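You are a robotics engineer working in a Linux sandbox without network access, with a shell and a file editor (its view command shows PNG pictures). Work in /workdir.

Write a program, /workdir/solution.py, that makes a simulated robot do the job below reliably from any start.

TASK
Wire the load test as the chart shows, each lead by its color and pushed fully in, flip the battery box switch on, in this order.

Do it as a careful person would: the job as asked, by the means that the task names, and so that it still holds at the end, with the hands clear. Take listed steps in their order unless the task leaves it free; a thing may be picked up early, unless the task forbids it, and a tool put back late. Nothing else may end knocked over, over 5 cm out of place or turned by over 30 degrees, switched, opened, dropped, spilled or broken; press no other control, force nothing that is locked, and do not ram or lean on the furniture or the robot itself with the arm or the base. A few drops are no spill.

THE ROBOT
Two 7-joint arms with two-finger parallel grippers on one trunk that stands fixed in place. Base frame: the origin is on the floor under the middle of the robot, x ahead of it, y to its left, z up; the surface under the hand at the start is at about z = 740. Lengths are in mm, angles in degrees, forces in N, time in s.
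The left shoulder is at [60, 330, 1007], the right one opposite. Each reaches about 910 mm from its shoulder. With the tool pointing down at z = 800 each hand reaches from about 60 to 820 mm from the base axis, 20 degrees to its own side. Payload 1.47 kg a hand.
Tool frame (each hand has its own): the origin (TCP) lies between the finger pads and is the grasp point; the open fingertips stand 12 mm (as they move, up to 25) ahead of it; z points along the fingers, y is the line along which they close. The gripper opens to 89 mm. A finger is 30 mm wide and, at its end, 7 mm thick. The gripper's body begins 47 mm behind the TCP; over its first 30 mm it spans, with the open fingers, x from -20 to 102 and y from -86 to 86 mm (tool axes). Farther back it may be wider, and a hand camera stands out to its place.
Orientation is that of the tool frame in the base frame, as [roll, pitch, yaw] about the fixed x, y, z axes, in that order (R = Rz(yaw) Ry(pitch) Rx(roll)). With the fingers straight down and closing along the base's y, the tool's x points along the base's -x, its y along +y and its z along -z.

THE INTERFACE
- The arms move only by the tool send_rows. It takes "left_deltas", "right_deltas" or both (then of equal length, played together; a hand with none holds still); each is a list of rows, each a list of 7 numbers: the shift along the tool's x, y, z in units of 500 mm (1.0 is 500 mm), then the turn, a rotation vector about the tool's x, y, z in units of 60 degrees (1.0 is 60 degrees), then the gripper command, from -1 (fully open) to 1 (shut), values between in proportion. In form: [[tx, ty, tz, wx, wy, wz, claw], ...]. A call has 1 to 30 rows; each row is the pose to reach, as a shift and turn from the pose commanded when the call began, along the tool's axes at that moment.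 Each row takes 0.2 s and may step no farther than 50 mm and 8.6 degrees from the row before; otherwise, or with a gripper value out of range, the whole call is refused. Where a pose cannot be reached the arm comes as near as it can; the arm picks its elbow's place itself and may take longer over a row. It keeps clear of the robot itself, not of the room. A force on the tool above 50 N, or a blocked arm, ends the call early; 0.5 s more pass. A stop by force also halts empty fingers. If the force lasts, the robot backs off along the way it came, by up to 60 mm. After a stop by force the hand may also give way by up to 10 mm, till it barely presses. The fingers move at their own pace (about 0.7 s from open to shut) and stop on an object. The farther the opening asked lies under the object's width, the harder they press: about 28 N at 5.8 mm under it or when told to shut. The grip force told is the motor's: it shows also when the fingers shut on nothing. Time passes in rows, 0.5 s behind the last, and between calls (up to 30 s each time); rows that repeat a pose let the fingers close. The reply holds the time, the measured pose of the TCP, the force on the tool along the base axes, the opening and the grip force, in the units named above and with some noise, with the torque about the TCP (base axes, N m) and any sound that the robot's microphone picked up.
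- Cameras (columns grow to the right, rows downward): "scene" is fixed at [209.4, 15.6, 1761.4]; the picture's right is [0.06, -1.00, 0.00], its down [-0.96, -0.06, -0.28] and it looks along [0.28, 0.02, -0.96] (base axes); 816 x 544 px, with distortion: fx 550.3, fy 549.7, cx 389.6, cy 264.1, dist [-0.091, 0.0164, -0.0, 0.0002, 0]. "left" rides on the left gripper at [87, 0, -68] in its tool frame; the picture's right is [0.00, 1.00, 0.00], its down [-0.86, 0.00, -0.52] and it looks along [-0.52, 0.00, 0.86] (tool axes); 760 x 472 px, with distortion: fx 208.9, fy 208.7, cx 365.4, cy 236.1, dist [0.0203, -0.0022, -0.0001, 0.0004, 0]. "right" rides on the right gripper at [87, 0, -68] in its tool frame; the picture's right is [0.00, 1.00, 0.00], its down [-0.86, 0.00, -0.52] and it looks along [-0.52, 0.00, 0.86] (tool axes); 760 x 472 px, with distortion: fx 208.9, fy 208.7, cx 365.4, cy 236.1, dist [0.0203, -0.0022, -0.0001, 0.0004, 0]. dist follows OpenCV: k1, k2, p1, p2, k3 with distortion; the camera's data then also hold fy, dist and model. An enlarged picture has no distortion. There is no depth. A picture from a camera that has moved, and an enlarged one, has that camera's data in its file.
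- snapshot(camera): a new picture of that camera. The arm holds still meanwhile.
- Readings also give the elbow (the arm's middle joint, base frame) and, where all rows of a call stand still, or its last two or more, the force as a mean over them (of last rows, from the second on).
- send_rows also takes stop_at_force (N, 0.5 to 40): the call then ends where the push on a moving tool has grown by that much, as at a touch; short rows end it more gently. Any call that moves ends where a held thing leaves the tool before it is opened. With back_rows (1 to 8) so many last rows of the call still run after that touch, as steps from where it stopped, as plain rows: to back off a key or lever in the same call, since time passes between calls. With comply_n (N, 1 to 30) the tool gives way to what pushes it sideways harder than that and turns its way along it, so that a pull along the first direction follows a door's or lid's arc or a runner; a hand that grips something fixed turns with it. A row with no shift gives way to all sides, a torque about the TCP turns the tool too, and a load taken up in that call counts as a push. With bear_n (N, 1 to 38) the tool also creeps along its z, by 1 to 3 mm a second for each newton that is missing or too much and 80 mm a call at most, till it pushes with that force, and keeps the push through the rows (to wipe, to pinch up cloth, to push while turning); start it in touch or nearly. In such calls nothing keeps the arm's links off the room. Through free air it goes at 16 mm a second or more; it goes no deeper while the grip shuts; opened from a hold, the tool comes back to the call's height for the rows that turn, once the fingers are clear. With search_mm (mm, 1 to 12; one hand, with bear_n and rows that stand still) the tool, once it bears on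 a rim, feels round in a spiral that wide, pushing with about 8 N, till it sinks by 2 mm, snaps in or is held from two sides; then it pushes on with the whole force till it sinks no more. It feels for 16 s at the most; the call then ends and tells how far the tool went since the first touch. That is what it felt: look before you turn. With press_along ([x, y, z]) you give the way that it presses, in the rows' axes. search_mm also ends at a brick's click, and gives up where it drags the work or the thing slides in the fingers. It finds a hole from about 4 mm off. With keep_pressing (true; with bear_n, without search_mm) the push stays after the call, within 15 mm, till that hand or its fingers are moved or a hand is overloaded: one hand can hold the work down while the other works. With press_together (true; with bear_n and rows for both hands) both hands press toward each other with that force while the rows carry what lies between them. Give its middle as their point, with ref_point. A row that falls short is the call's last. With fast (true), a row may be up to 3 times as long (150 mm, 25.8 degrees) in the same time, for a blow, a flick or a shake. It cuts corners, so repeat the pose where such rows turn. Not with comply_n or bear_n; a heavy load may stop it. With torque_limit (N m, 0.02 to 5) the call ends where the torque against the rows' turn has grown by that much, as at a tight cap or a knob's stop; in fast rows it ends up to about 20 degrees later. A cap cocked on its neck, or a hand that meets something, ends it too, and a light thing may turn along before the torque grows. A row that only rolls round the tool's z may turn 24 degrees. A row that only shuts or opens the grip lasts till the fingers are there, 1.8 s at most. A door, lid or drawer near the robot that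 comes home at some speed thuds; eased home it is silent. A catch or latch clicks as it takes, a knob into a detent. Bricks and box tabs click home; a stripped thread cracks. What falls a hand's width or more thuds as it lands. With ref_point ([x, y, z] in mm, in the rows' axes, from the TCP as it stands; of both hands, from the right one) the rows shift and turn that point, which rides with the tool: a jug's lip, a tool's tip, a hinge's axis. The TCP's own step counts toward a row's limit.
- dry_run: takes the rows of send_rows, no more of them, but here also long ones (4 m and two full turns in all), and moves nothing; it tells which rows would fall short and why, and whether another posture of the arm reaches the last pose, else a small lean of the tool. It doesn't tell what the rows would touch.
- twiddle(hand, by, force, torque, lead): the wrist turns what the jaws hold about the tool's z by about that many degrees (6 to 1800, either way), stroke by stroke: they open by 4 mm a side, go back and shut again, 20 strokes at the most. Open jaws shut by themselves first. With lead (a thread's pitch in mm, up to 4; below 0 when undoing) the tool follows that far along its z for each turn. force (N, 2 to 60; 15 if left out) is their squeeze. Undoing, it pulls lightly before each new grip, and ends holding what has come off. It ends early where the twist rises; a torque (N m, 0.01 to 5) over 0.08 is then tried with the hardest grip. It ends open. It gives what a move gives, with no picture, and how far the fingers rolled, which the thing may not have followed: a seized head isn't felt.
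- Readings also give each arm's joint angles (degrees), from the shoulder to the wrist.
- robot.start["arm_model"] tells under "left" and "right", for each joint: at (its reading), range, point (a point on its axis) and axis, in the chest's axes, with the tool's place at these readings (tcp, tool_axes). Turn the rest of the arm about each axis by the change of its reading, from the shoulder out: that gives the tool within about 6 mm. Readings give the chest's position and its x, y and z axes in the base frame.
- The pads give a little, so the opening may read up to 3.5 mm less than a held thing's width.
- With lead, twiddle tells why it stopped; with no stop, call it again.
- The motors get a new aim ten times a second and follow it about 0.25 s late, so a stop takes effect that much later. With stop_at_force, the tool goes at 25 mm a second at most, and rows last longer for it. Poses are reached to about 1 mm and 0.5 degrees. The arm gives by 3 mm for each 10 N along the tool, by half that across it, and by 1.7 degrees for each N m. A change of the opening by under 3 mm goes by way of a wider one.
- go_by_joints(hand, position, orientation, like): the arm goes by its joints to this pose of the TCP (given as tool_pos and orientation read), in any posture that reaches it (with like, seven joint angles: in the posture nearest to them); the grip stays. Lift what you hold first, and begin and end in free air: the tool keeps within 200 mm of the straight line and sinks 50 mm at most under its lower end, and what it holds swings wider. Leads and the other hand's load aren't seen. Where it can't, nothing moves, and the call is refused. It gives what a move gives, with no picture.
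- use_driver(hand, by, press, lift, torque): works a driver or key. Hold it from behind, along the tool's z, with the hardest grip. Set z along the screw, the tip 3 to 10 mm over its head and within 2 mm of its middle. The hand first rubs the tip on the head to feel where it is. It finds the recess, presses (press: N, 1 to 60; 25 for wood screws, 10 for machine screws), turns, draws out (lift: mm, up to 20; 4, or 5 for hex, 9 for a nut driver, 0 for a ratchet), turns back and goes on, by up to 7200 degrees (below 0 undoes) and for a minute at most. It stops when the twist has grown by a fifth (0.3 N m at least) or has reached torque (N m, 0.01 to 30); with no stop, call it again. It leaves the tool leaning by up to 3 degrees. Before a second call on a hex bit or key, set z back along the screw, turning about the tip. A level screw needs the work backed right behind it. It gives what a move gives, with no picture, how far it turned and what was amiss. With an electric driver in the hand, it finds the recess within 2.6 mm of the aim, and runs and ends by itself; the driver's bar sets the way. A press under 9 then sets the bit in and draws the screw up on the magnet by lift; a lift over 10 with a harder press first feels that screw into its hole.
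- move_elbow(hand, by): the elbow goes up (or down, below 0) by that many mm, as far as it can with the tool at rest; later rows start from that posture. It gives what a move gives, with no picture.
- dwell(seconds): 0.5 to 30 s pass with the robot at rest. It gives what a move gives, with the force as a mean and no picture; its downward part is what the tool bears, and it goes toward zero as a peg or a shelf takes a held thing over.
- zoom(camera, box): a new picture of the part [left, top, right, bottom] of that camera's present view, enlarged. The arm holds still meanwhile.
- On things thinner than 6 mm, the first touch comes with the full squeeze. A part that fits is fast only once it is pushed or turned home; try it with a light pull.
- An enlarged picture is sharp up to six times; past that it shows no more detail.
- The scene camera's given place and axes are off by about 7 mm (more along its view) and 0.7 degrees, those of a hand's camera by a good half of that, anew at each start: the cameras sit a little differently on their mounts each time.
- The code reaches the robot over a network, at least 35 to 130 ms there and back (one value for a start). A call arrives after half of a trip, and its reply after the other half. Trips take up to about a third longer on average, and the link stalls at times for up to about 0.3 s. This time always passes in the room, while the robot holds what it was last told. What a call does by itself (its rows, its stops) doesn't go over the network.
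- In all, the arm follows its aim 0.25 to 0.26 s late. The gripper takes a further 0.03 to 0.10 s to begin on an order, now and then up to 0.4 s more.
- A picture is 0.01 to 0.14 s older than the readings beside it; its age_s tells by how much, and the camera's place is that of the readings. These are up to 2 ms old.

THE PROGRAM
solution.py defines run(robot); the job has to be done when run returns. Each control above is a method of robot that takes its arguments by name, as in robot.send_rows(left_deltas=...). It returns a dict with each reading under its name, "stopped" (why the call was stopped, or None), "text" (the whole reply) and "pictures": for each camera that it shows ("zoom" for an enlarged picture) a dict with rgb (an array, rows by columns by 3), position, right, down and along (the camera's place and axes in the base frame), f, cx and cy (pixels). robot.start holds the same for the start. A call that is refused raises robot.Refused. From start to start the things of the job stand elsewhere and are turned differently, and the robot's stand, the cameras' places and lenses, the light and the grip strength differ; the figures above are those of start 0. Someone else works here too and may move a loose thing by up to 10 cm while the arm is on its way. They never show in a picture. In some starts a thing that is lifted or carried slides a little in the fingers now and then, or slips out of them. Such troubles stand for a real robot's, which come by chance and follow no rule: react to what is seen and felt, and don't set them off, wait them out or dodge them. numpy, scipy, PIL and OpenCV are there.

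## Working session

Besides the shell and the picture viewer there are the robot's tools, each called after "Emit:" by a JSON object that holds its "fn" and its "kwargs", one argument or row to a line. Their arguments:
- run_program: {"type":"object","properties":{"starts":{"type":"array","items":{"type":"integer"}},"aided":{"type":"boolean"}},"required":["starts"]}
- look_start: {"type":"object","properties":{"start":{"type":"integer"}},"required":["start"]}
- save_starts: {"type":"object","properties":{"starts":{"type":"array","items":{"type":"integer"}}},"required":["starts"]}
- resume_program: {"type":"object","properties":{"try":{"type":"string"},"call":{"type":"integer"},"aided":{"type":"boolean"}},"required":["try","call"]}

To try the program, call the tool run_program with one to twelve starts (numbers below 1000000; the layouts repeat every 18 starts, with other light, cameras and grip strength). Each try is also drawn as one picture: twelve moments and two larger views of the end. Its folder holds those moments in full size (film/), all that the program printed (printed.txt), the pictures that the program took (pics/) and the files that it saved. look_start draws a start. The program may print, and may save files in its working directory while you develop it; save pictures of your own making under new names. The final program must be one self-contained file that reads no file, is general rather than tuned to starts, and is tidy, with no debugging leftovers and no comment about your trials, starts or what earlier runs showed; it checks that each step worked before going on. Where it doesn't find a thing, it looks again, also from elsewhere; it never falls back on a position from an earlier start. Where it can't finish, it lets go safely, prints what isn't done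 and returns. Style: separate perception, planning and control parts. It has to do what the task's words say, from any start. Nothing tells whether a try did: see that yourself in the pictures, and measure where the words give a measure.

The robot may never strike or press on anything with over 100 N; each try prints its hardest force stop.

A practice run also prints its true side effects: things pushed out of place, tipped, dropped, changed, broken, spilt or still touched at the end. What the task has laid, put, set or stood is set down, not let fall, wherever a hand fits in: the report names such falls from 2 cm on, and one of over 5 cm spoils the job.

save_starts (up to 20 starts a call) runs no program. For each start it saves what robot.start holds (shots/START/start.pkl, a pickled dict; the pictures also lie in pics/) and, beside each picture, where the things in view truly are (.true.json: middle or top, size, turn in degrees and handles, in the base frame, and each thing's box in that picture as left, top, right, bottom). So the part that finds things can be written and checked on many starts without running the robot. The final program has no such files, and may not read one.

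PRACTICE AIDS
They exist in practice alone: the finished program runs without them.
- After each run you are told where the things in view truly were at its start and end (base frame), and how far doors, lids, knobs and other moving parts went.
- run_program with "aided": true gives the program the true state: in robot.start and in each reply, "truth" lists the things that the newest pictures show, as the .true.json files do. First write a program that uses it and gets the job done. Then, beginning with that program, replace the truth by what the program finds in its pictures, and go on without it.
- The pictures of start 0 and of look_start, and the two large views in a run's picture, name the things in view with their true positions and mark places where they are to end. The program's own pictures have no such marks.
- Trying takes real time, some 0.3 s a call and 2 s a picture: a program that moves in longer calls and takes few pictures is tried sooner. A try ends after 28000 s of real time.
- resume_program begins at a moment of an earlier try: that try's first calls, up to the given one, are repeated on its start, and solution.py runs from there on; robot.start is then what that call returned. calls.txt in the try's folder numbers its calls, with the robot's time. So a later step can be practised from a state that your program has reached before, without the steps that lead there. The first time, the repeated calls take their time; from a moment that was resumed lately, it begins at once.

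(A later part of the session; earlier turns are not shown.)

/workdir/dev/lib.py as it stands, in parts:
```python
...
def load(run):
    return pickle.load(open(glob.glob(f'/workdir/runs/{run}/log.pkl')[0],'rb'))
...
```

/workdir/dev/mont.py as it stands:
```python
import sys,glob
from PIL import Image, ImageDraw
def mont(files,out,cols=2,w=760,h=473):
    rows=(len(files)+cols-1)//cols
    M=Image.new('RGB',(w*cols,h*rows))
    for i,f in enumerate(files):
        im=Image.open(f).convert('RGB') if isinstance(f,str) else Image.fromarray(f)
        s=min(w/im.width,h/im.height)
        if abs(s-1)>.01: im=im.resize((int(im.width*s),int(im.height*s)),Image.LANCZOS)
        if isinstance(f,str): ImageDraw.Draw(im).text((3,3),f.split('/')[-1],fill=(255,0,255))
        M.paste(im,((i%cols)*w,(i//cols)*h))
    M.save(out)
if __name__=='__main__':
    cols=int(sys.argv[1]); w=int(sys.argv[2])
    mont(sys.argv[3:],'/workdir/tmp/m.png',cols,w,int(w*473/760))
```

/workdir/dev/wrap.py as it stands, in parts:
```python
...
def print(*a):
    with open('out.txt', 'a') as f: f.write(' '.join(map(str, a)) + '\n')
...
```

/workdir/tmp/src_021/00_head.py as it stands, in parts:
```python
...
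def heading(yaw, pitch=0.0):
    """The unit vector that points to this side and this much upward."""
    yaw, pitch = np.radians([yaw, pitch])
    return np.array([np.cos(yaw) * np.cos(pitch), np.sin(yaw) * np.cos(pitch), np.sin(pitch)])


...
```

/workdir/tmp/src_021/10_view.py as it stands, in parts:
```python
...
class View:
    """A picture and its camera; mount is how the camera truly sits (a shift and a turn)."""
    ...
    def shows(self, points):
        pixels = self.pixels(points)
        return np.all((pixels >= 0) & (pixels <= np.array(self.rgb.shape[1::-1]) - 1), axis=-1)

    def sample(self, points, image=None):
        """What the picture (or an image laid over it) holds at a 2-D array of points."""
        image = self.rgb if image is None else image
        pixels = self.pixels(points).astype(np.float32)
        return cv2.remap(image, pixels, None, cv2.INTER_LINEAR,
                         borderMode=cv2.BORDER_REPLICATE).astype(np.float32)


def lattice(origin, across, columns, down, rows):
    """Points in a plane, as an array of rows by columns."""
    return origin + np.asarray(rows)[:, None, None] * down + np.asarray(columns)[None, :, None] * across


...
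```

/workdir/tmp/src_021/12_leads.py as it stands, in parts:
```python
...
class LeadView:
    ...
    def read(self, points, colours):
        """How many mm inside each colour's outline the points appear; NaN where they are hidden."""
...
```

View /workdir/tmp/m.png

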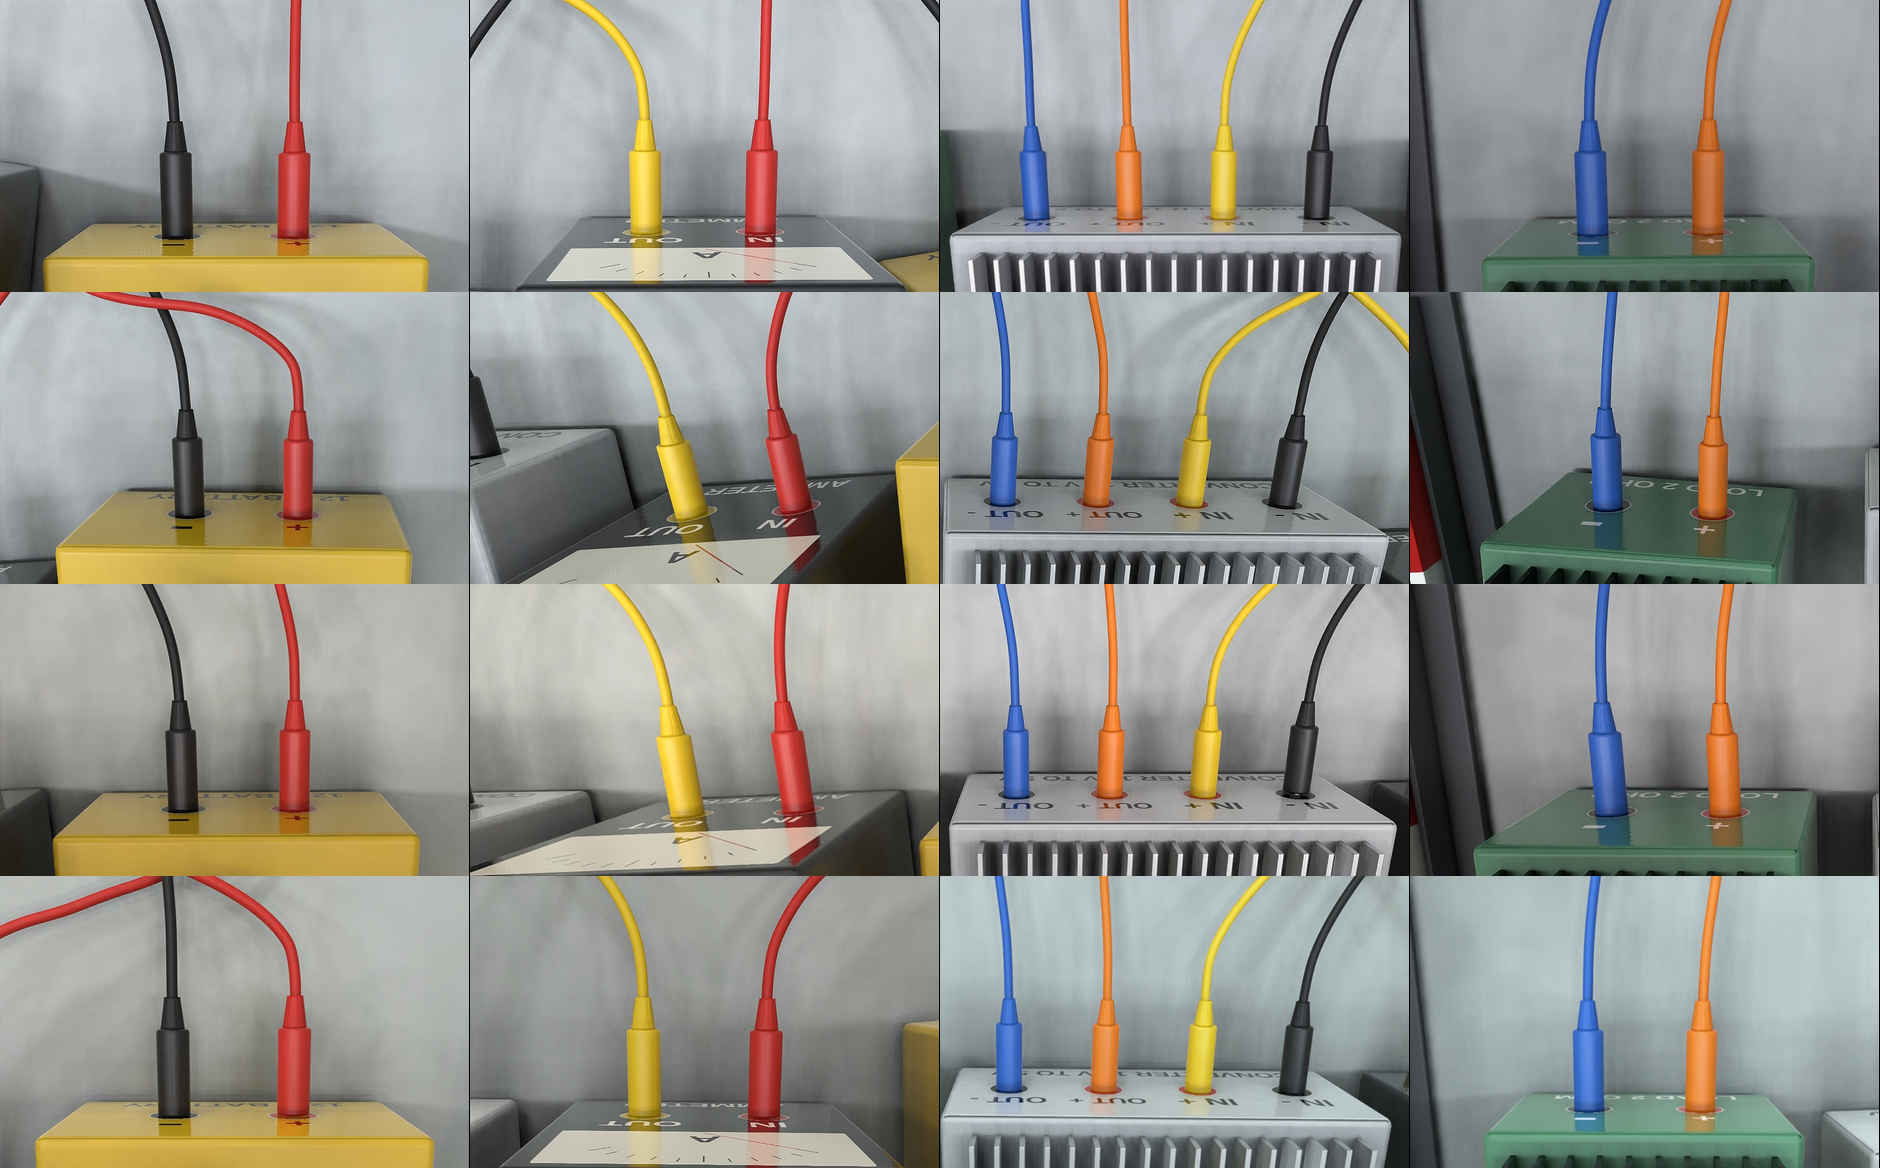

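```bash
cd /workdir && cat dev/lib.py | head -50; python - <<'EOF'
exec(open('/workdir/dev/lib.py').read())
f=sorted(glob.glob(f'/workdir/runs/023_start727145/pics/*.png'))[-3]
im=cv2.imread(f); print(f, im.shape); print(open(f[:-3]+'json').read())
h,w=im.shape[:2]
cv2.imwrite('tmp/m.png',cv2.resize(im[int(.35*h):int(.85*h),int(.45*w):int(.9*w)],None,fx=4,fy=4,interpolation=cv2.INTER_CUBIC))
EOF
grep -h "^inspect" runs/0{19,20,21}_*/out.txt | grep -oE ": -?[0-9.]+" | tr -d ': ' | sort -n | uniq -c | tr '\n' ';' | tr -s ' '; echo; grep -hE "^   b .*snap" runs/0{19,20,21}_*/out.txt | awk '$2>0.9' | head -50
```

```text
import glob, pickle, sys, os
sys.path.insert(0,'/workdir/dev')
from mont import mont
exec(''.join(open(f).read() for f in sorted(glob.glob('/workdir/src/*.py'))))
np.set_printoptions(precision=2,suppress=True,linewidth=200)
def load(run):
    return pickle.load(open(glob.glob(f'/workdir/runs/{run}/log.pkl')[0],'rb'))
def picture(e,c=None):
    p=dict(e['reply']['pictures'][c] if c else list(e['reply']['pictures'].values())[0]); p['rgb']=cv2.imdecode(p['rgb'],1); return p
def pics(L): return [i for i,e in enumerate(L) if e['call'] in('zoom','snapshot')]
def cal(run): return pickle.load(open(f'/workdir/runs/{run}/cal.pkl','rb'))
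def notes(r): return [l[:230] for l in r['text'].split('\n') if not l.startswith(('left_','right_','chest','t:','left joints','right joints'))]
def show(L,a,b,J=False):
    for i in range(a,min(b,len(L))):
        e=L[i]; r=e['reply']; k=e['kw']
        h='left' if 'left_deltas' in k else 'right' if 'right_deltas' in k else k.get('hand')
        if h: print(i,h[0],r['t'],len(k.get(h+'_deltas',[])),r[h+'_tool_pos'],r[h+'_orientation'],'F',r[h+'_wrist_force'],r[h+'_finger_gap'],r[h+'_joint angles'] if J else '',{a:b for a,b in k.items() if 'deltas' not in a and np.isscalar(b)},notes(r))
        else: print(i,e['call'],k)

import time
COL=dict(red=(255,0,0),black=(0,0,0),yellow=(220,200,0),orange=(255,130,0),blue=(0,60,255))
def body(b): return np.array([b.middle+b.inward*d+b.leftward*s*(BOX_WIDTH[b.name]/2+3)+UP*z for d in(-3,100) for s in(-1,1) for z in(-42,100)])
def pose(L,i,h):
    r=next(L[j]['reply'] for j in range(i,-1,-1) if h+'_tool_pos' in L[j]['reply'])
    return np.array(r[h+'_tool_pos']),Rotation.from_euler('xyz',r[h+'_orientation'],degrees=True).as_matrix(),r[h+'_finger_gap']
def fingers(p,A,gap): return [p+np.array([[x,s*(gap/2+y),z] for x in(-17,17) for y,z in((-1,27),(9,27),(-1,-20),(22,-20))])@A.T for s in(-1,1)]
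def tplugs(L,i): return [Plug(t['name'].split()[0],np.array(t['centre']),wrap(t['yaw']-90),90-t['tilt']) for t in L[i]['reply'].get('truth',[]) if 'plug' in t['name']]
def draw(R):
    im=np.full(R.points.shape,255,np.uint8); im[R.room<=0]=200; H=im.copy()
    for c in ['black','red','yellow','orange','blue']:
        k=R.girth[c]>0; im[k]=COL[c]; H[k]=cv2.applyColorMap(np.uint8(R.height[c]*4),cv2.COLORMAP_JET)[...,::-1][k]
    return [im[::-1,::-1].copy(),H[::-1,::-1].copy()]

def states(run): return pickle.load(open(f'/workdir/runs/{run}/states.pkl','rb'))
def survey_at(L,S):
    I=[i for i in pics(L) if i<S['call']][-NV:]
    boxes={n:Box(n,*b) for n,b in S['boxes'].items()}
    return I,boxes,[LeadView(View(picture(L[i]),S['mounts'][L[i]['kw']['camera']]),[b.bulk for b in boxes.values()]+fingers(*pose(L,i,L[i]['kw']['camera']))) for i in I]
NV=6
def maps(run,ks=None,cols=3):
    F=sorted(glob.glob(f'/workdir/runs/{run}/map*.png')); F=[F[k] for k in ks] if ks else F
    mont([cv2.imread(f)[...,::-1].copy() for f in F],'/workdir/tmp/m.png',cols,594,280)
def rows(L,a,b):
    for i in range(a,b):
        e=L[i]; r=e['reply']; k=e['kw']; h='left' if 'left_deltas' in k else 'right' if 'right_deltas' in k else None
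        if h: print(i,h[0],r['t'],r[h+'_tool_pos'],r[h+'_orientation'],'F',r[h+'_wrist_force'],'T',r[h+'_ft_torque'],r[h+'_finger_gap'],'c' if 'comply_n' in k else '',[n[:70] for n in notes(r)] or '')
        else: print(i,e['call'])
def lineup(L,S): return [i for i in pics(L) if i>=S['call']][2]
def seg(v):
    im=np.full(v.view.rgb.shape,255,np.uint8); im[v.open<.5]=190
/workdir/runs/023_start727145/pics/617_zoom.png (473, 760, 3)
{"position": [583.0, -113.2, 1054.9], "right": [-0.0202, 0.9998, -0.0007], "down": [0.9482, 0.0193, 0.3172], "along": [0.3172, 0.0057, -0.9484], "f": 1052.0, "cx": 145.0, "cy": 387.2, "age_s": 0.099}
 1 -2.4; 2 -2.2; 1 -2.0; 3 -1.8; 3 -1.6; 16 -1.4; 37 -1.2; 86 -1.0; 90 -0.8; 139 -0.6; 80 -0.4; 56 -0.2; 44 0.0; 13 0.2; 5 0.4; 1 0.6; 5 0.8; 3 1.0; 1 2.6; 1 4.4;
   b 1.5 [-12.99   3.51   0.58] ['heard: snap'] 10.5
   b 1.0 [-13.42  -0.3    5.03] ['heard: snap'] 10.8
   b 1.6 [-8.22 -3.68  1.29] ['heard: snap'] 10.7
   b 3.1 [-15.58   1.49   4.5 ] ['heard: snap'] 10.7
   b 1.3 [-8.74 -0.12  2.55] ['heard: snap'] 10.3
   b 1.3 [-12.09   2.52   4.65] ['heard: snap'] 11.1
   b 1.3 [-12.52   3.31   2.18] ['heard: snap'] 10.7
   b 1.3 [-13.35   1.27   2.52] ['heard: snap'] 10.7
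```

View /workdir/tmp/m.png

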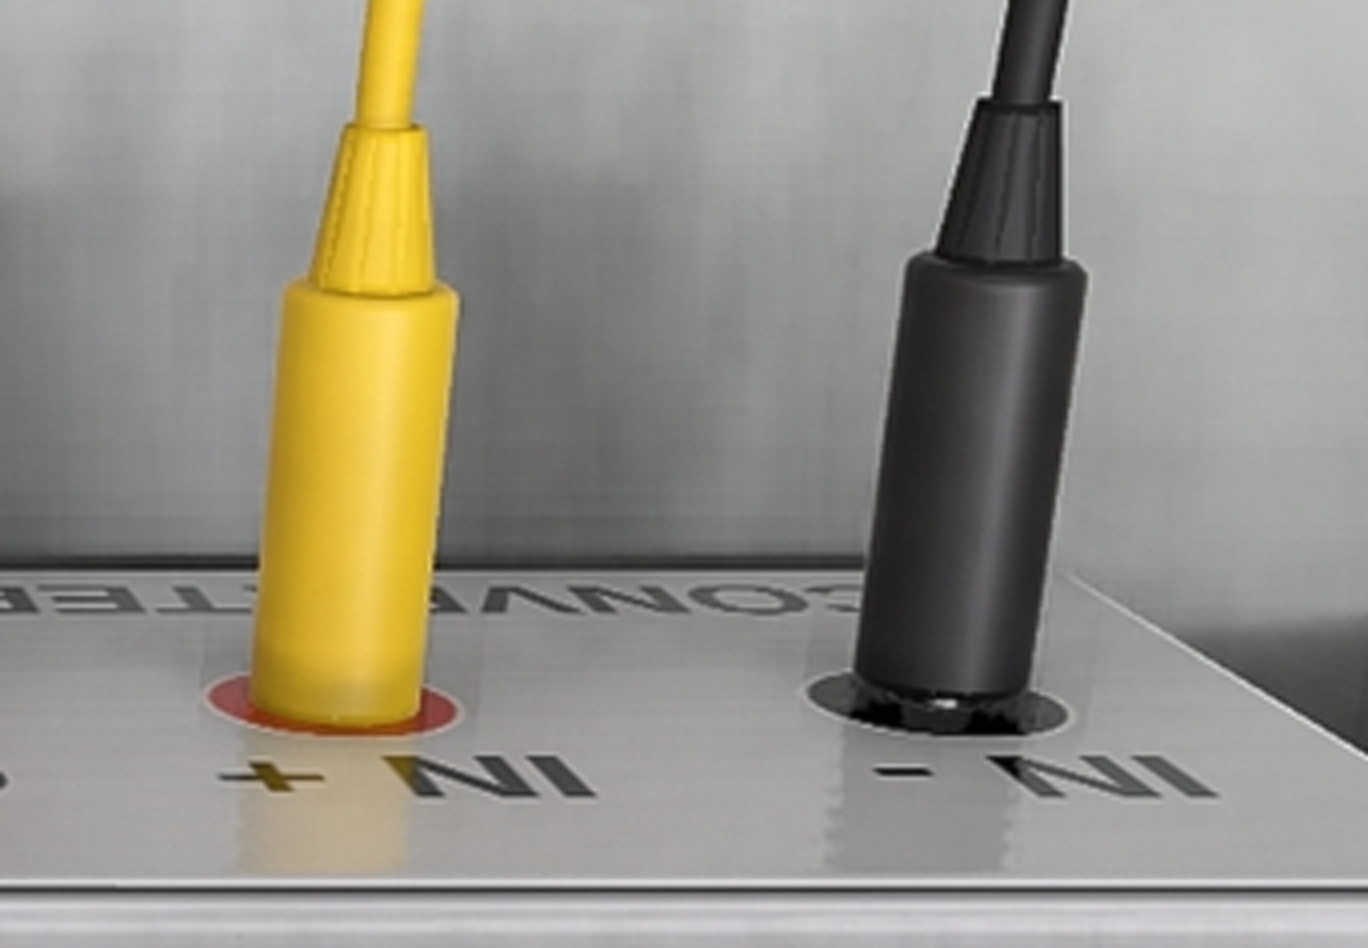

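```bash
cd /workdir && grep -l "didn't snap" runs/0*/out.txt runs/0*/printed.txt | cut -d/ -f2 | sort -u; for f in $(grep -l "didn't snap" runs/0{1[5-9],2*}_*/out.txt); do echo "--- $f"; grep -vE "box |loose" $f | grep -B9 -A9 "didn't snap" | cut -c1-330; grep "^inspect" $f | tail -1; done | head -120
```

```text
010_start62
010_start67
010_start68
014_start73
014_start79
018_start93
020_start121
021_start917171
023_start727145
--- runs/018_start93/out.txt
== 1 call 53 t 779.5 [('black', 'yellow')] ('left', 'black', ('converter', 'IN-'), -5.0, 14.5, array([ 109., -266.,   37.]), 48.5, 0.0) [('black', ['red']), ('yellow', ['black', 'red'])]
   close (array([0.53, 1.14, 0.01]), np.float64(-1.5))
   touch 0.0 [-0.3 -0.8  1. ]
   gap 11.0 0
   line up [-0.6  -0.45 -0.  ] [-0.02  2.7  -0.6 ] 11.0
   a 9.9 [-1.98  0.36 -1.41]
   b 2.0 [-15.26   4.25   2.12] [] 11.0
   b 0.7 [-21.54   5.14   4.29] [] 11.0
   b -2.1 [-23.44   6.9    4.96] [] 11.0
wiring: the plug didn't snap in
inspect {('battery', '+'): -1.4, ('battery', '-'): -1.8, ('ammeter', 'IN'): -0.8, ('converter', 'IN-'): 1.0, ('converter', 'OUT+'): -0.4, ('converter', 'OUT-'): -0.4, ('load', '+'): 1.4, ('load', '-'): 0.4}
== 2 call 98 t 865.1 [('yellow',)] ('right', 'black', ('converter', 'IN-'), -9.0, 22.0, array([ 1., -1.,  0.]), 42.0, 0.0) []
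   posture [ -44.   51.   91.  120.  -57.   53. -107.] [ -45.6   48.5   97.5  115.4  -50.4   59.3 -109.5]
   close (array([-1.2 , -0.15,  0.  ]), np.float64(0.0))
   gap 10.8 0
   b 0.7 [-8.1  -2.96  4.32] ['heard: snap'] 10.8
== 3 call 124 t 902.8 [('yellow',)] ('left', 'yellow', None, -43.0, 11.0, array([-25.,  43.,   0.]), 8.0, 0.0) []
   close (array([0., 0., 0.]), np.float64(0.0))
   touch 0.0 [ 0.6 -0.5  0.8]
inspect {('battery', '+'): -1.6, ('battery', '-'): -1.8, ('ammeter', 'IN'): -1.0, ('ammeter', 'OUT'): -1.0, ('converter', 'IN-'): -0.8, ('converter', 'IN+'): -0.6, ('converter', 'OUT+'): -0.6, ('converter', 'OUT-'): -0.8, ('load', '+'): 1.4, ('load', '-'): 0.2}
--- runs/020_start121/out.txt
== 8 call 300 t 483.4 [('red', 'orange', 'blue')] ('left', 'red', ('battery', '+'), -14.0, 14.5, array([178., 284.,  36.]), 45.0, 0.0) [('blue', ['red'])]
   close (array([-0.46,  0.24, -0.  ]), np.float64(-0.1))
   touch -0.1 [ 0.8 -0.2  0.7]
   gap 10.9 0
   line up [-2.2   0.19  0.02] [ 0.    0.   -0.15] 10.9
   a 10.8 [-2.84 -0.1   0.48]
   b 2.1 [-17.42   1.06   4.39] [] 10.9
   b 0.1 [-21.49   1.82   6.16] [] 10.2
   b -3.1 [-23.09   1.56   6.82] [] 10.2
wiring: the plug didn't snap in
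inspect {('battery', '+'): 2.6, ('battery', '-'): -0.6, ('ammeter', 'IN'): -0.8, ('ammeter', 'OUT'): -0.6, ('converter', 'IN-'): -0.4, ('converter', 'IN+'): -0.4}
== 9 call 346 t 566.7 [('orange', 'blue')] ('left', 'red', ('battery', '+'), -9.0, 22.0, array([3., 0., 0.]), 42.0, 0.0) []
   close (array([-1.21, -0.41,  0.  ]), np.float64(0.0))
   gap 10.8 0
   b -0.4 [-9.18  2.72  3.2 ] ['heard: snap'] 10.8
== 10 call 372 t 601.4 [('orange', 'blue')] ('left', 'blue', None, -8.0, 18.0, array([-106.,   24.,    0.]), 18.0, 0.0) []
   close (array([-0.21, -0.15,  0.  ]), np.float64(0.3))
   touch 0.2 [-0.1  0.5 -0.2]
   gap 10.7 0
inspect {('battery', '+'): 0.0, ('battery', '-'): -0.2, ('ammeter', 'IN'): -0.6, ('ammeter', 'OUT'): -0.2, ('converter', 'IN-'): -1.0, ('converter', 'IN+'): -0.6, ('converter', 'OUT+'): -0.4, ('converter', 'OUT-'): -0.6, ('load', '+'): -0.8, ('load', '-'): -0.8}
--- runs/021_start917171/out.txt
   b -9.4 [-8.26 -1.68  0.02] [] 10.7
   b -12.0 [-8.94 -1.68  1.02] [] 10.7
   b -15.3 [-9.27 -2.67 -0.24] [] 10.7
   b -20.2 [-8.86 -3.15 -0.57] [] 10.7
   b -23.3 [-9.05 -2.65 -0.07] [] 10.7
   b -27.0 [-10.49  -2.56  -0.52] [] 10.7
   b -27.2 [-18.55   1.76   2.6 ] [] 11.2
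   b -31.5 [-18.02   0.92   2.46] [] 11.0
   b -31.7 [-28.71   6.98   6.09] [] 11.0
wiring: the plug didn't snap in
inspect {('battery', '+'): -0.8, ('battery', '-'): -1.0, ('ammeter', 'IN'): -0.6, ('ammeter', 'OUT'): -0.4, ('converter', 'IN-'): -2.2, ('converter', 'IN+'): -2.2, ('converter', 'OUT+'): -2.4, ('converter', 'OUT-'): 0.0, ('load', '+'): -0.6, ('load', '-'): -0.4}
== 14 call 526 t 900.9 [] ('right', 'blue', ('converter', 'OUT-'), -9.0, 22.0, array([ 0., -1.,  0.]), 42.0, 0.0) []
   close (array([-1.  , -0.03,  0.  ]), np.float64(0.0))
   gap 10.7 0
   b -1.2 [-7.9  -2.24  2.62] ['heard: snap'] 10.7
inspect {('battery', '+'): -1.2, ('battery', '-'): -1.2, ('ammeter', 'IN'): -1.0, ('ammeter', 'OUT'): -0.8, ('converter', 'IN-'): -1.0, ('converter', 'IN+'): -1.0, ('converter', 'OUT+'): -1.0, ('converter', 'OUT-'): -1.0, ('load', '+'): -0.4, ('load', '-'): -0.2}
   press 88.0 [-0.3  0.1 -0.4] ['heard: click']
   press 88.9 [ 0.1 -0.3  1.2] ['heard: click']
Done: all ten plugs are in, and the switch is on.
inspect {('battery', '+'): -1.2, ('battery', '-'): -1.2, ('ammeter', 'IN'): -1.0, ('ammeter', 'OUT'): -0.8, ('converter', 'IN-'): -1.0, ('converter', 'IN+'): -1.0, ('converter', 'OUT+'): -1.0, ('converter', 'OUT-'): -1.0, ('load', '+'): -0.4, ('load', '-'): -0.2}
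```

```bash
cd /workdir && python - <<'EOF'
import glob, json, numpy as np
F=sorted(glob.glob('runs/023_start727145/pics/*_zoom.json'))
for f in F:
    j=json.load(open(f))
    if j['position'][2]<960: print(f.split('/')[-1], j['position'], j['right'], j['f'])
EOF
awk '{printf "%s:%s%s ", $1,$2,substr($4,1,1)}' runs/023_start727145/calls.txt | cut -c1-2600; cat dev/resume.py; cat dev/wrap.py
```

```text
009_zoom.json [430.7, 231.5, 955.1] [-0.0063, 1.0, -0.0051] 1262.7
011_zoom.json [427.4, 102.5, 954.8] [-0.0001, 1.0, 0.0013] 1253.9
013_zoom.json [468.3, -7.9, 904.6] [-0.5217, 0.8531, 0.0021] 1113.3
016_zoom.json [485.5, 175.7, 919.9] [0.3955, 0.9185, -0.001] 1065.7
018_zoom.json [501.3, 100.0, 895.0] [-0.0275, 0.9996, 0.003] 963.4
020_zoom.json [424.4, -53.0, 954.7] [-0.0043, 1.0, 0.0016] 935.0
026_zoom.json [407.3, -33.8, 957.5] [0.0858, 0.9963, 0.004] 953.8
028_zoom.json [410.5, -215.1, 954.7] [-0.0002, 1.0, -0.0052] 1253.1
030_zoom.json [477.4, -109.1, 905.5] [0.4992, 0.8665, -0.0008] 1112.7
033_zoom.json [497.2, -294.2, 920.0] [-0.4203, 0.9074, 0.0015] 1083.0
035_zoom.json [512.1, -216.0, 895.2] [0.0002, 1.0, -0.0022] 965.6
058_zoom.json [472.5, 40.6, 873.6] [0.0865, 0.9963, 0.0014] 1135.2
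092_zoom.json [497.9, 190.4, 872.2] [0.4002, 0.9164, -0.0018] 1129.1
098_zoom.json [498.4, 192.2, 822.5] [0.4081, 0.913, -0.0018] 1262.7
102_zoom.json [515.3, 227.3, 857.3] [0.0036, 0.9779, -0.2091] 1262.7
132_zoom.json [486.1, 151.6, 873.3] [0.5395, 0.842, -0.0017] 1068.4
138_zoom.json [486.2, 152.2, 821.7] [0.5469, 0.8372, 0.0012] 1253.1
141_zoom.json [493.7, -4.9, 853.4] [0.0783, 0.9472, 0.3109] 1253.1
176_zoom.json [437.2, 308.9, 873.5] [0.5741, 0.8187, 0.0036] 1112.7
209_zoom.json [373.8, 37.0, 873.4] [-0.0461, 0.9989, 0.0027] 1120.9
214_zoom.json [375.3, 39.0, 821.6] [-0.0459, 0.9989, 0.0001] 1262.7
218_zoom.json [517.2, 249.5, 856.5] [-0.0025, 1.0, -0.0007] 1262.7
246_zoom.json [497.5, 93.4, 871.8] [0.9251, 0.3797, -0.002] 1061.6
251_zoom.json [497.4, 93.1, 823.1] [0.9254, 0.3792, -0.0033] 1253.1
255_zoom.json [511.1, 121.1, 858.4] [-0.0228, 0.9997, -0.0002] 1253.1
285_zoom.json [398.4, 325.4, 873.0] [0.4954, 0.8686, -0.0025] 1120.9
290_zoom.json [398.8, 326.6, 822.3] [0.4956, 0.8685, -0.0008] 1262.7
294_zoom.json [510.5, 79.9, 858.1] [-0.0135, 0.9999, 0.0004] 1262.7
322_zoom.json [480.9, 215.2, 872.4] [-0.7343, 0.6788, -0.0033] 1109.7
327_zoom.json [480.0, 215.2, 822.0] [-0.7291, 0.6844, -0.0027] 1262.7
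331_zoom.json [510.2, -2.4, 858.1] [0.1745, 0.9846, 0.0059] 1262.7
358_zoom.json [417.2, -130.6, 873.9] [-0.1582, 0.9874, 0.0016] 1061.6
388_zoom.json [380.1, -68.9, 874.1] [-0.0041, 1.0, -0.0021] 1050.3
416_zoom.json [372.2, -132.5, 872.4] [0.3857, 0.9227, -0.001] 1051.1
421_zoom.json [372.2, -133.1, 822.3] [0.3865, 0.9223, 0.0063] 1253.1
424_zoom.json [503.6, -42.5, 859.7] [0.1794, 0.9838, -0.0009] 1253.1
455_zoom.json [413.4, -126.6, 873.6] [0.9131, 0.4076, 0.0019] 1050.3
460_zoom.json [413.0, -124.0, 821.8] [0.9137, 0.4063, -0.0022] 1253.1
463_zoom.json [512.6, -198.9, 857.7] [-0.0027, 1.0, 0.0005] 1253.1
492_zoom.json [341.4, -119.5, 874.3] [-0.0314, 0.9995, -0.0024] 1062.0
497_zoom.json [342.9, -118.1, 822.4] [-0.0405, 0.9992, 0.0056] 1253.1
501_zoom.json [513.0, -238.2, 858.4] [0.0013, 1.0, 0.004] 1253.1
530_zoom.json [452.4, -161.6, 873.8] [-0.9944, 0.1055, 0.0018] 1109.7
535_zoom.json [450.9, -161.2, 822.1] [-0.9944, 0.1057, 0.002] 1262.7
538_zoom.json [494.9, -81.7, 857.8] [0.1763, 0.9843, 0.0022] 1262.7
585_zoom.json [538.6, -123.9, 909.0] [-0.015, 0.9999, 0.0042] 1061.6
1:4.7g 2:8.7g 3:9.8s 4:9.8s 5:11.8s 6:14.1s 7:14.2z 8:16.0s 9:16.0z 10:18.1s 11:18.1z 12:20.7s 13:20.7z 14:22.6s 15:22.6z 16:24.8s 17:24.8z 18:25.8s 19:28.8s 20:31.9s 21:32.0z 22:34.0s 23:34.0z 24:36.3s 25:36.3z 26:38.9s 27:39.0z 28:40.8s 29:40.8z 30:42.1s 31:43.9s 32:45.5s 33:45.5z 34:47.6s 35:47.7z 36:49.5s 37:49.5z 38:51.5s 39:53.0s 40:53.1z 41:55.2s 42:55.3z 43:57.0s 44:57.1z 45:59.0s 46:68.7s 47:70.4s 48:70.4z 49:72.9s 50:75.8s 51:76.5s 52:77.7s 53:83.5s 54:85.6s 55:86.6s 56:88.1s 57:89.3s 58:91.8s 59:93.4s 60:93.4z 61:95.6s 62:95.6z 63:97.4s 64:97.4z 65:99.5s 66:101.1s 67:101.2z 68:103.3s 69:103.4z 70:105.1s 71:105.2z 72:107.1s 73:115.8s 74:117.6s 75:117.6z 76:120.1s 77:123.1s 78:123.8s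 79:125.0s 80:125.0z 81:131.4s 82:132.6s 83:132.6z 84:133.8s 85:135.8s 86:137.3s 87:138.7s 88:140.0s 89:141.7s 90:142.7s 91:144.7s 92:146.2s 93:146.2z 94:148.4s 95:148.5z 96:150.2s 97:150.3z 98:152.2s 99:153.8s 100:153.8z 101:156.0s 102:156.0z 103:157.8s 104:157.8z 105:159.4s 106:161.7g 107:171.0s 108:172.8s 109:172.8z 110:175.3s 111:178.4s 112:179.1s 113:180.3s 114:180.3z 115:188.0s 116:189.1s 117:189.2z 118:190.6s 119:192.5s 120:194.1s 121:195.4s 122:196.8s 123:198.1s 124:199.5s 125:200.8s 126:201.8s 127:203.6s 128:205.2s 129:206.1s 130:208.7s 131:210.2s 132:210.2z 133:212.4s 134:212.5z 135:214.2s 136:214.3z 137:215.6s 138:218.0g 139:219.6s 140:219.6z 141:221.8s 142:221.8z 143:223.6s 144:223.6z 145:225.7s 146:233.6s 147:235.3s 148:235.4z 149:237.9s 150:240.5s 151:241.2s 152:242.4s 153:245.7s 154:247.8s 155:248.8s 156:250.3s 157:251.5s 158:253.2s 159:254.8s 160:254.8z 161:257.0s 162:257.1z 163:258.8s 164:258.9z 165:260.8s 166:262.4s 167:262.4z 168:264.6s 169:264.6z 170:266.4s 171:266.4z 172:268.6s 173:271.6g 174:278.6g 175:280.4s 176:282.1s 177:282.2z 178:284.6s 179:287.5s 180:288.3s 181:289.4s 182:289.4z 183:302.7s 184:303.9s 185:303.9z 186:305.1s 187:307.1s 188:308.6s 189:310.0s 190:310.9s 191:312.7s 192:314.3s 193:315.2s 194:317.0s 195:318.5s 196:318.6z 197:320.7s 198:320.8z 199:322.6s 200:322.6z 201:324.7s 202:326.3s 203:326.3z 204:328.5s 205:328.5z 206:330.3s 207:330.3z 208:333.1s 209:342.1s 210:343.9s 211:343.9z 212:346.4s 213:349.4s 214:350.1s 215:351.3s 216:351.3z 217:360.3s 218:361.5s 219:361.5z 220:362.9s 221:364.9s 222:366.6s 223:368.0s 224:368.9s 225:370.7s 226:372.5s 227:373.6s 228:376.7s 229:378.3s 230:378.3z 231:380.5s 232:380.5z 233:382.3s 234:382.3z 235:383.6s 236:386.0g 237:387.6s 238:387.6z 239:389.8s 240:389.8z 241:391.6s 242:391.6z 243:393.2s 244:395.5g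 245:402.2s 246:403.9s 247:404.0z 248:406.4s 249:409.5s 250:410.2s 251:411.4s 252:411.4z 253:4
# builds solution.py to resume a run just before the survey of a state: resume.py run state
exec(open('/workdir/dev/lib.py').read())
run,k=sys.argv[1],int(sys.argv[2]); S=states(run)[k]; L=load(run)
src=''.join(open(f).read() for f in sorted(glob.glob('/workdir/src/*.py')))+open('/workdir/dev/wrap.py').read()
src+=f'''
_S=_pickle.loads({pickle.dumps(dict(boxes={n:(b[0].tolist(),float(b[1])) for n,b in S['boxes'].items()},mounts={n:m.tolist() for n,m in S['mounts'].items()},centre=S['centre'].tolist(),wired=S['wired']))!r})
def _find(self):
    self.boxes={{n:Box(n,np.array(b[0]),b[1]) for n,b in _S['boxes'].items()}}; self.homes=dict(self.boxes); self.centre=np.array(_S['centre'])
    for (n,h),own in zip(self.hands.items(),(list(SOCKETS)[:2],list(SOCKETS)[2:])):
        h.mount=np.array(_S['mounts'][n])
        for b in own: self.prints[b]=print_on_front(self._sight(h,self.boxes[b],0,8,290)[0],self.boxes[b])[0]
        self.park(h)
Lookout.find_boxes=_find
_init=Job.__init__
def _new(self,robot): robot.start['pictures']={{n:robot.snapshot(camera=n)['pictures'][n] for n in SIDE}}; _init(self,robot); self.wired=set(_S['wired']); self.snapped=set(self.wired); self.history.rounds=2
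Job.__init__=_new
'''
open('/workdir/solution.py','w').write(src); print('resume at call',S['call']-1)

# ---- development recorder (not part of the final program)
import pickle as _pickle, time as _time
_run = run
class _Recorder:
    def __init__(s, robot):
        s._r = robot; s.start = robot.start; s.Refused = robot.Refused; s.log = [dict(call='start', kw={}, reply=s._slim(robot.start))]
    def _slim(s, r):
        d = {k: v for k, v in r.items() if k != 'pictures'}
        d['pictures'] = {c: {k: (cv2.imencode('.png', np.asarray(v), [cv2.IMWRITE_PNG_COMPRESSION, 1])[1] if k == 'rgb' else v) for k, v in p.items()} for c, p in r.get('pictures', {}).items()}
        return d
    def __getattr__(s, name):
        f = getattr(s._r, name)
        def call(**kw):
            r = f(**kw); s.log.append(dict(call=name, kw=kw, reply=s._slim(r))); return r
        return call
def print(*a):
    with open('out.txt', 'a') as f: f.write(' '.join(map(str, a)) + '\n')
def truth(c=''):
    T = next((e['reply']['truth'] for e in REC.log[::-1] if e['reply'].get('truth')), [])
    return [(t['name'].split()[0], t['centre'], t['yaw'] - 90, t['tilt']) for t in T if 'plug' in t['name'] and t['name'].startswith(c)]
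_COL=dict(red=(255,0,0),black=(0,0,0),yellow=(220,200,0),orange=(255,130,0),blue=(0,60,255))
_STATES=[]
def note(job, planner, move):
    R=planner.relief; im=np.full(R.points.shape,255,np.uint8); im[R.room<=0]=200
    for c in ['black','red','yellow','orange','blue']: im[(R.girth[c]>0.2)&(R.room>2)]=_COL[c]
    px=lambda p:tuple(int(round(v)) for v in ((np.asarray(p)[:2]-R.low[:2])/R.CELL)[::-1])
    for b in planner.boxes.values():
        for s,(lab,_) in zip(b.sockets,SOCKETS[b.name]): cv2.circle(im,px(s),3,_COL[COLOUR_OF[b.name,lab]],-1 if (b.name,lab) in job.wired else 1)
    for p in planner.loose: cv2.line(im,px(p.at(11.)),px(p.at(27.)),(0,170,0) if planner.firm_grasps(p) else (255,0,255),2)
    if move:
        g=move.grasp; cv2.polylines(im,[np.int32([px(g.place+heading(g.yaw)*a*15+heading(g.yaw+90)*b*(g.opening/2+7)) for a,b in((1,1),(1,-1),(-1,-1),(-1,1))])],True,(0,200,200),1)
        cv2.line(im,px(g.plug.centre),px(move.goal.centre),(0,200,200),1)
    im=im[::-1,::-1].copy(); cv2.putText(im,f"{len(_STATES)} {move.hand[0] if move else ''}",(3,20),0,0.7,(0,0,0),2)
    cv2.imwrite(f'map{len(_STATES):02d}.png',im[...,::-1])
    print('==',len(_STATES),'call',len(REC.log),'t',max(h.reading['t'] for h in job.hands.values()),planner.orders()[:1],move and (move.hand,move.goal.colour,move.socket,float(move.grasp.along),move.grasp.opening,(move.goal.centre-move.grasp.plug.centre).round(),float(move.lift),move.back),[(p.colour,list(d)) for p,d in planner.covers.items() if d])
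    _STATES.append(dict(call=len(REC.log),wired=set(job.wired),boxes={n:(b.middle,b.yaw) for n,b in planner.boxes.items()},mounts={n:h.mount for n,h in job.hands.items()},joints={n:h.joints for n,h in job.hands.items()},centre=job.lookout.centre))
    _pickle.dump(_STATES,open('states.pkl','wb'))
def run(robot):
    global REC
    np.set_printoptions(precision=2, suppress=True, linewidth=200)
    REC = _Recorder(robot); t = _time.time(); c = _time.process_time()
    try: _run(REC)
    except Exception:
        import traceback; print(traceback.format_exc()); raise RuntimeError('see out.txt') from None
    finally:
        _pickle.dump(REC.log, open('log.pkl', 'wb')); print('real', round(_time.time() - t), 'cpu', round(_time.process_time() - c))
```

```bash
cd /workdir && python - <<'EOF'
exec(open('/workdir/dev/lib.py').read())
import json
def V(f):
    j=json.load(open(f)); j['rgb']=cv2.imread(f[:-4]+'png')[...,::-1].copy(); return View(j)
ims=[]
for f in sorted(glob.glob('runs/023_start727145/pics/*_zoom.json')):
    n=int(f.split('/')[-1][:3]); v=V(f)
    if n<142: continue
    if v.place[0]>500 and v.place[2]>1000 and v.shows(np.array([630.,-20,782])) and abs(v.place[1]+20)<190 and (v.place[1]<0):
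        P=lattice(np.array([0,0,782.]),heading(90),np.arange(20,-60,-.25),heading(0),np.arange(680,590,-.25))
        im=np.uint8(v.sample(P)); cv2.putText(im,str(n),(3,20),0,.7,(255,0,255),2); ims.append(im); print(n,v.place)
mont(ims,'tmp/m.png',6,320,360)
EOF
```

```text
171 [ 533.  -156.1 1066.4]
202 [ 533.8 -157.4 1068.9]
241 [ 534.  -154.1 1066.8]
279 [ 533.7 -155.9 1068.4]
318 [ 535.  -157.2 1068.7]
353 [ 534.1 -154.6 1071.1]
383 [ 535.9 -154.7 1068. ]
412 [ 533.7 -157.7 1068.7]
450 [ 535.  -154.8 1068.8]
488 [ 532.2 -155.6 1068. ]
524 [ 534.9 -156.9 1068.4]
571 [ 534.1 -155.9 1068.6]
579 [ 584.6 -115.9 1055.6]
608 [ 534.8 -157.6 1068.7]
617 [ 583.  -113.2 1054.9]
```

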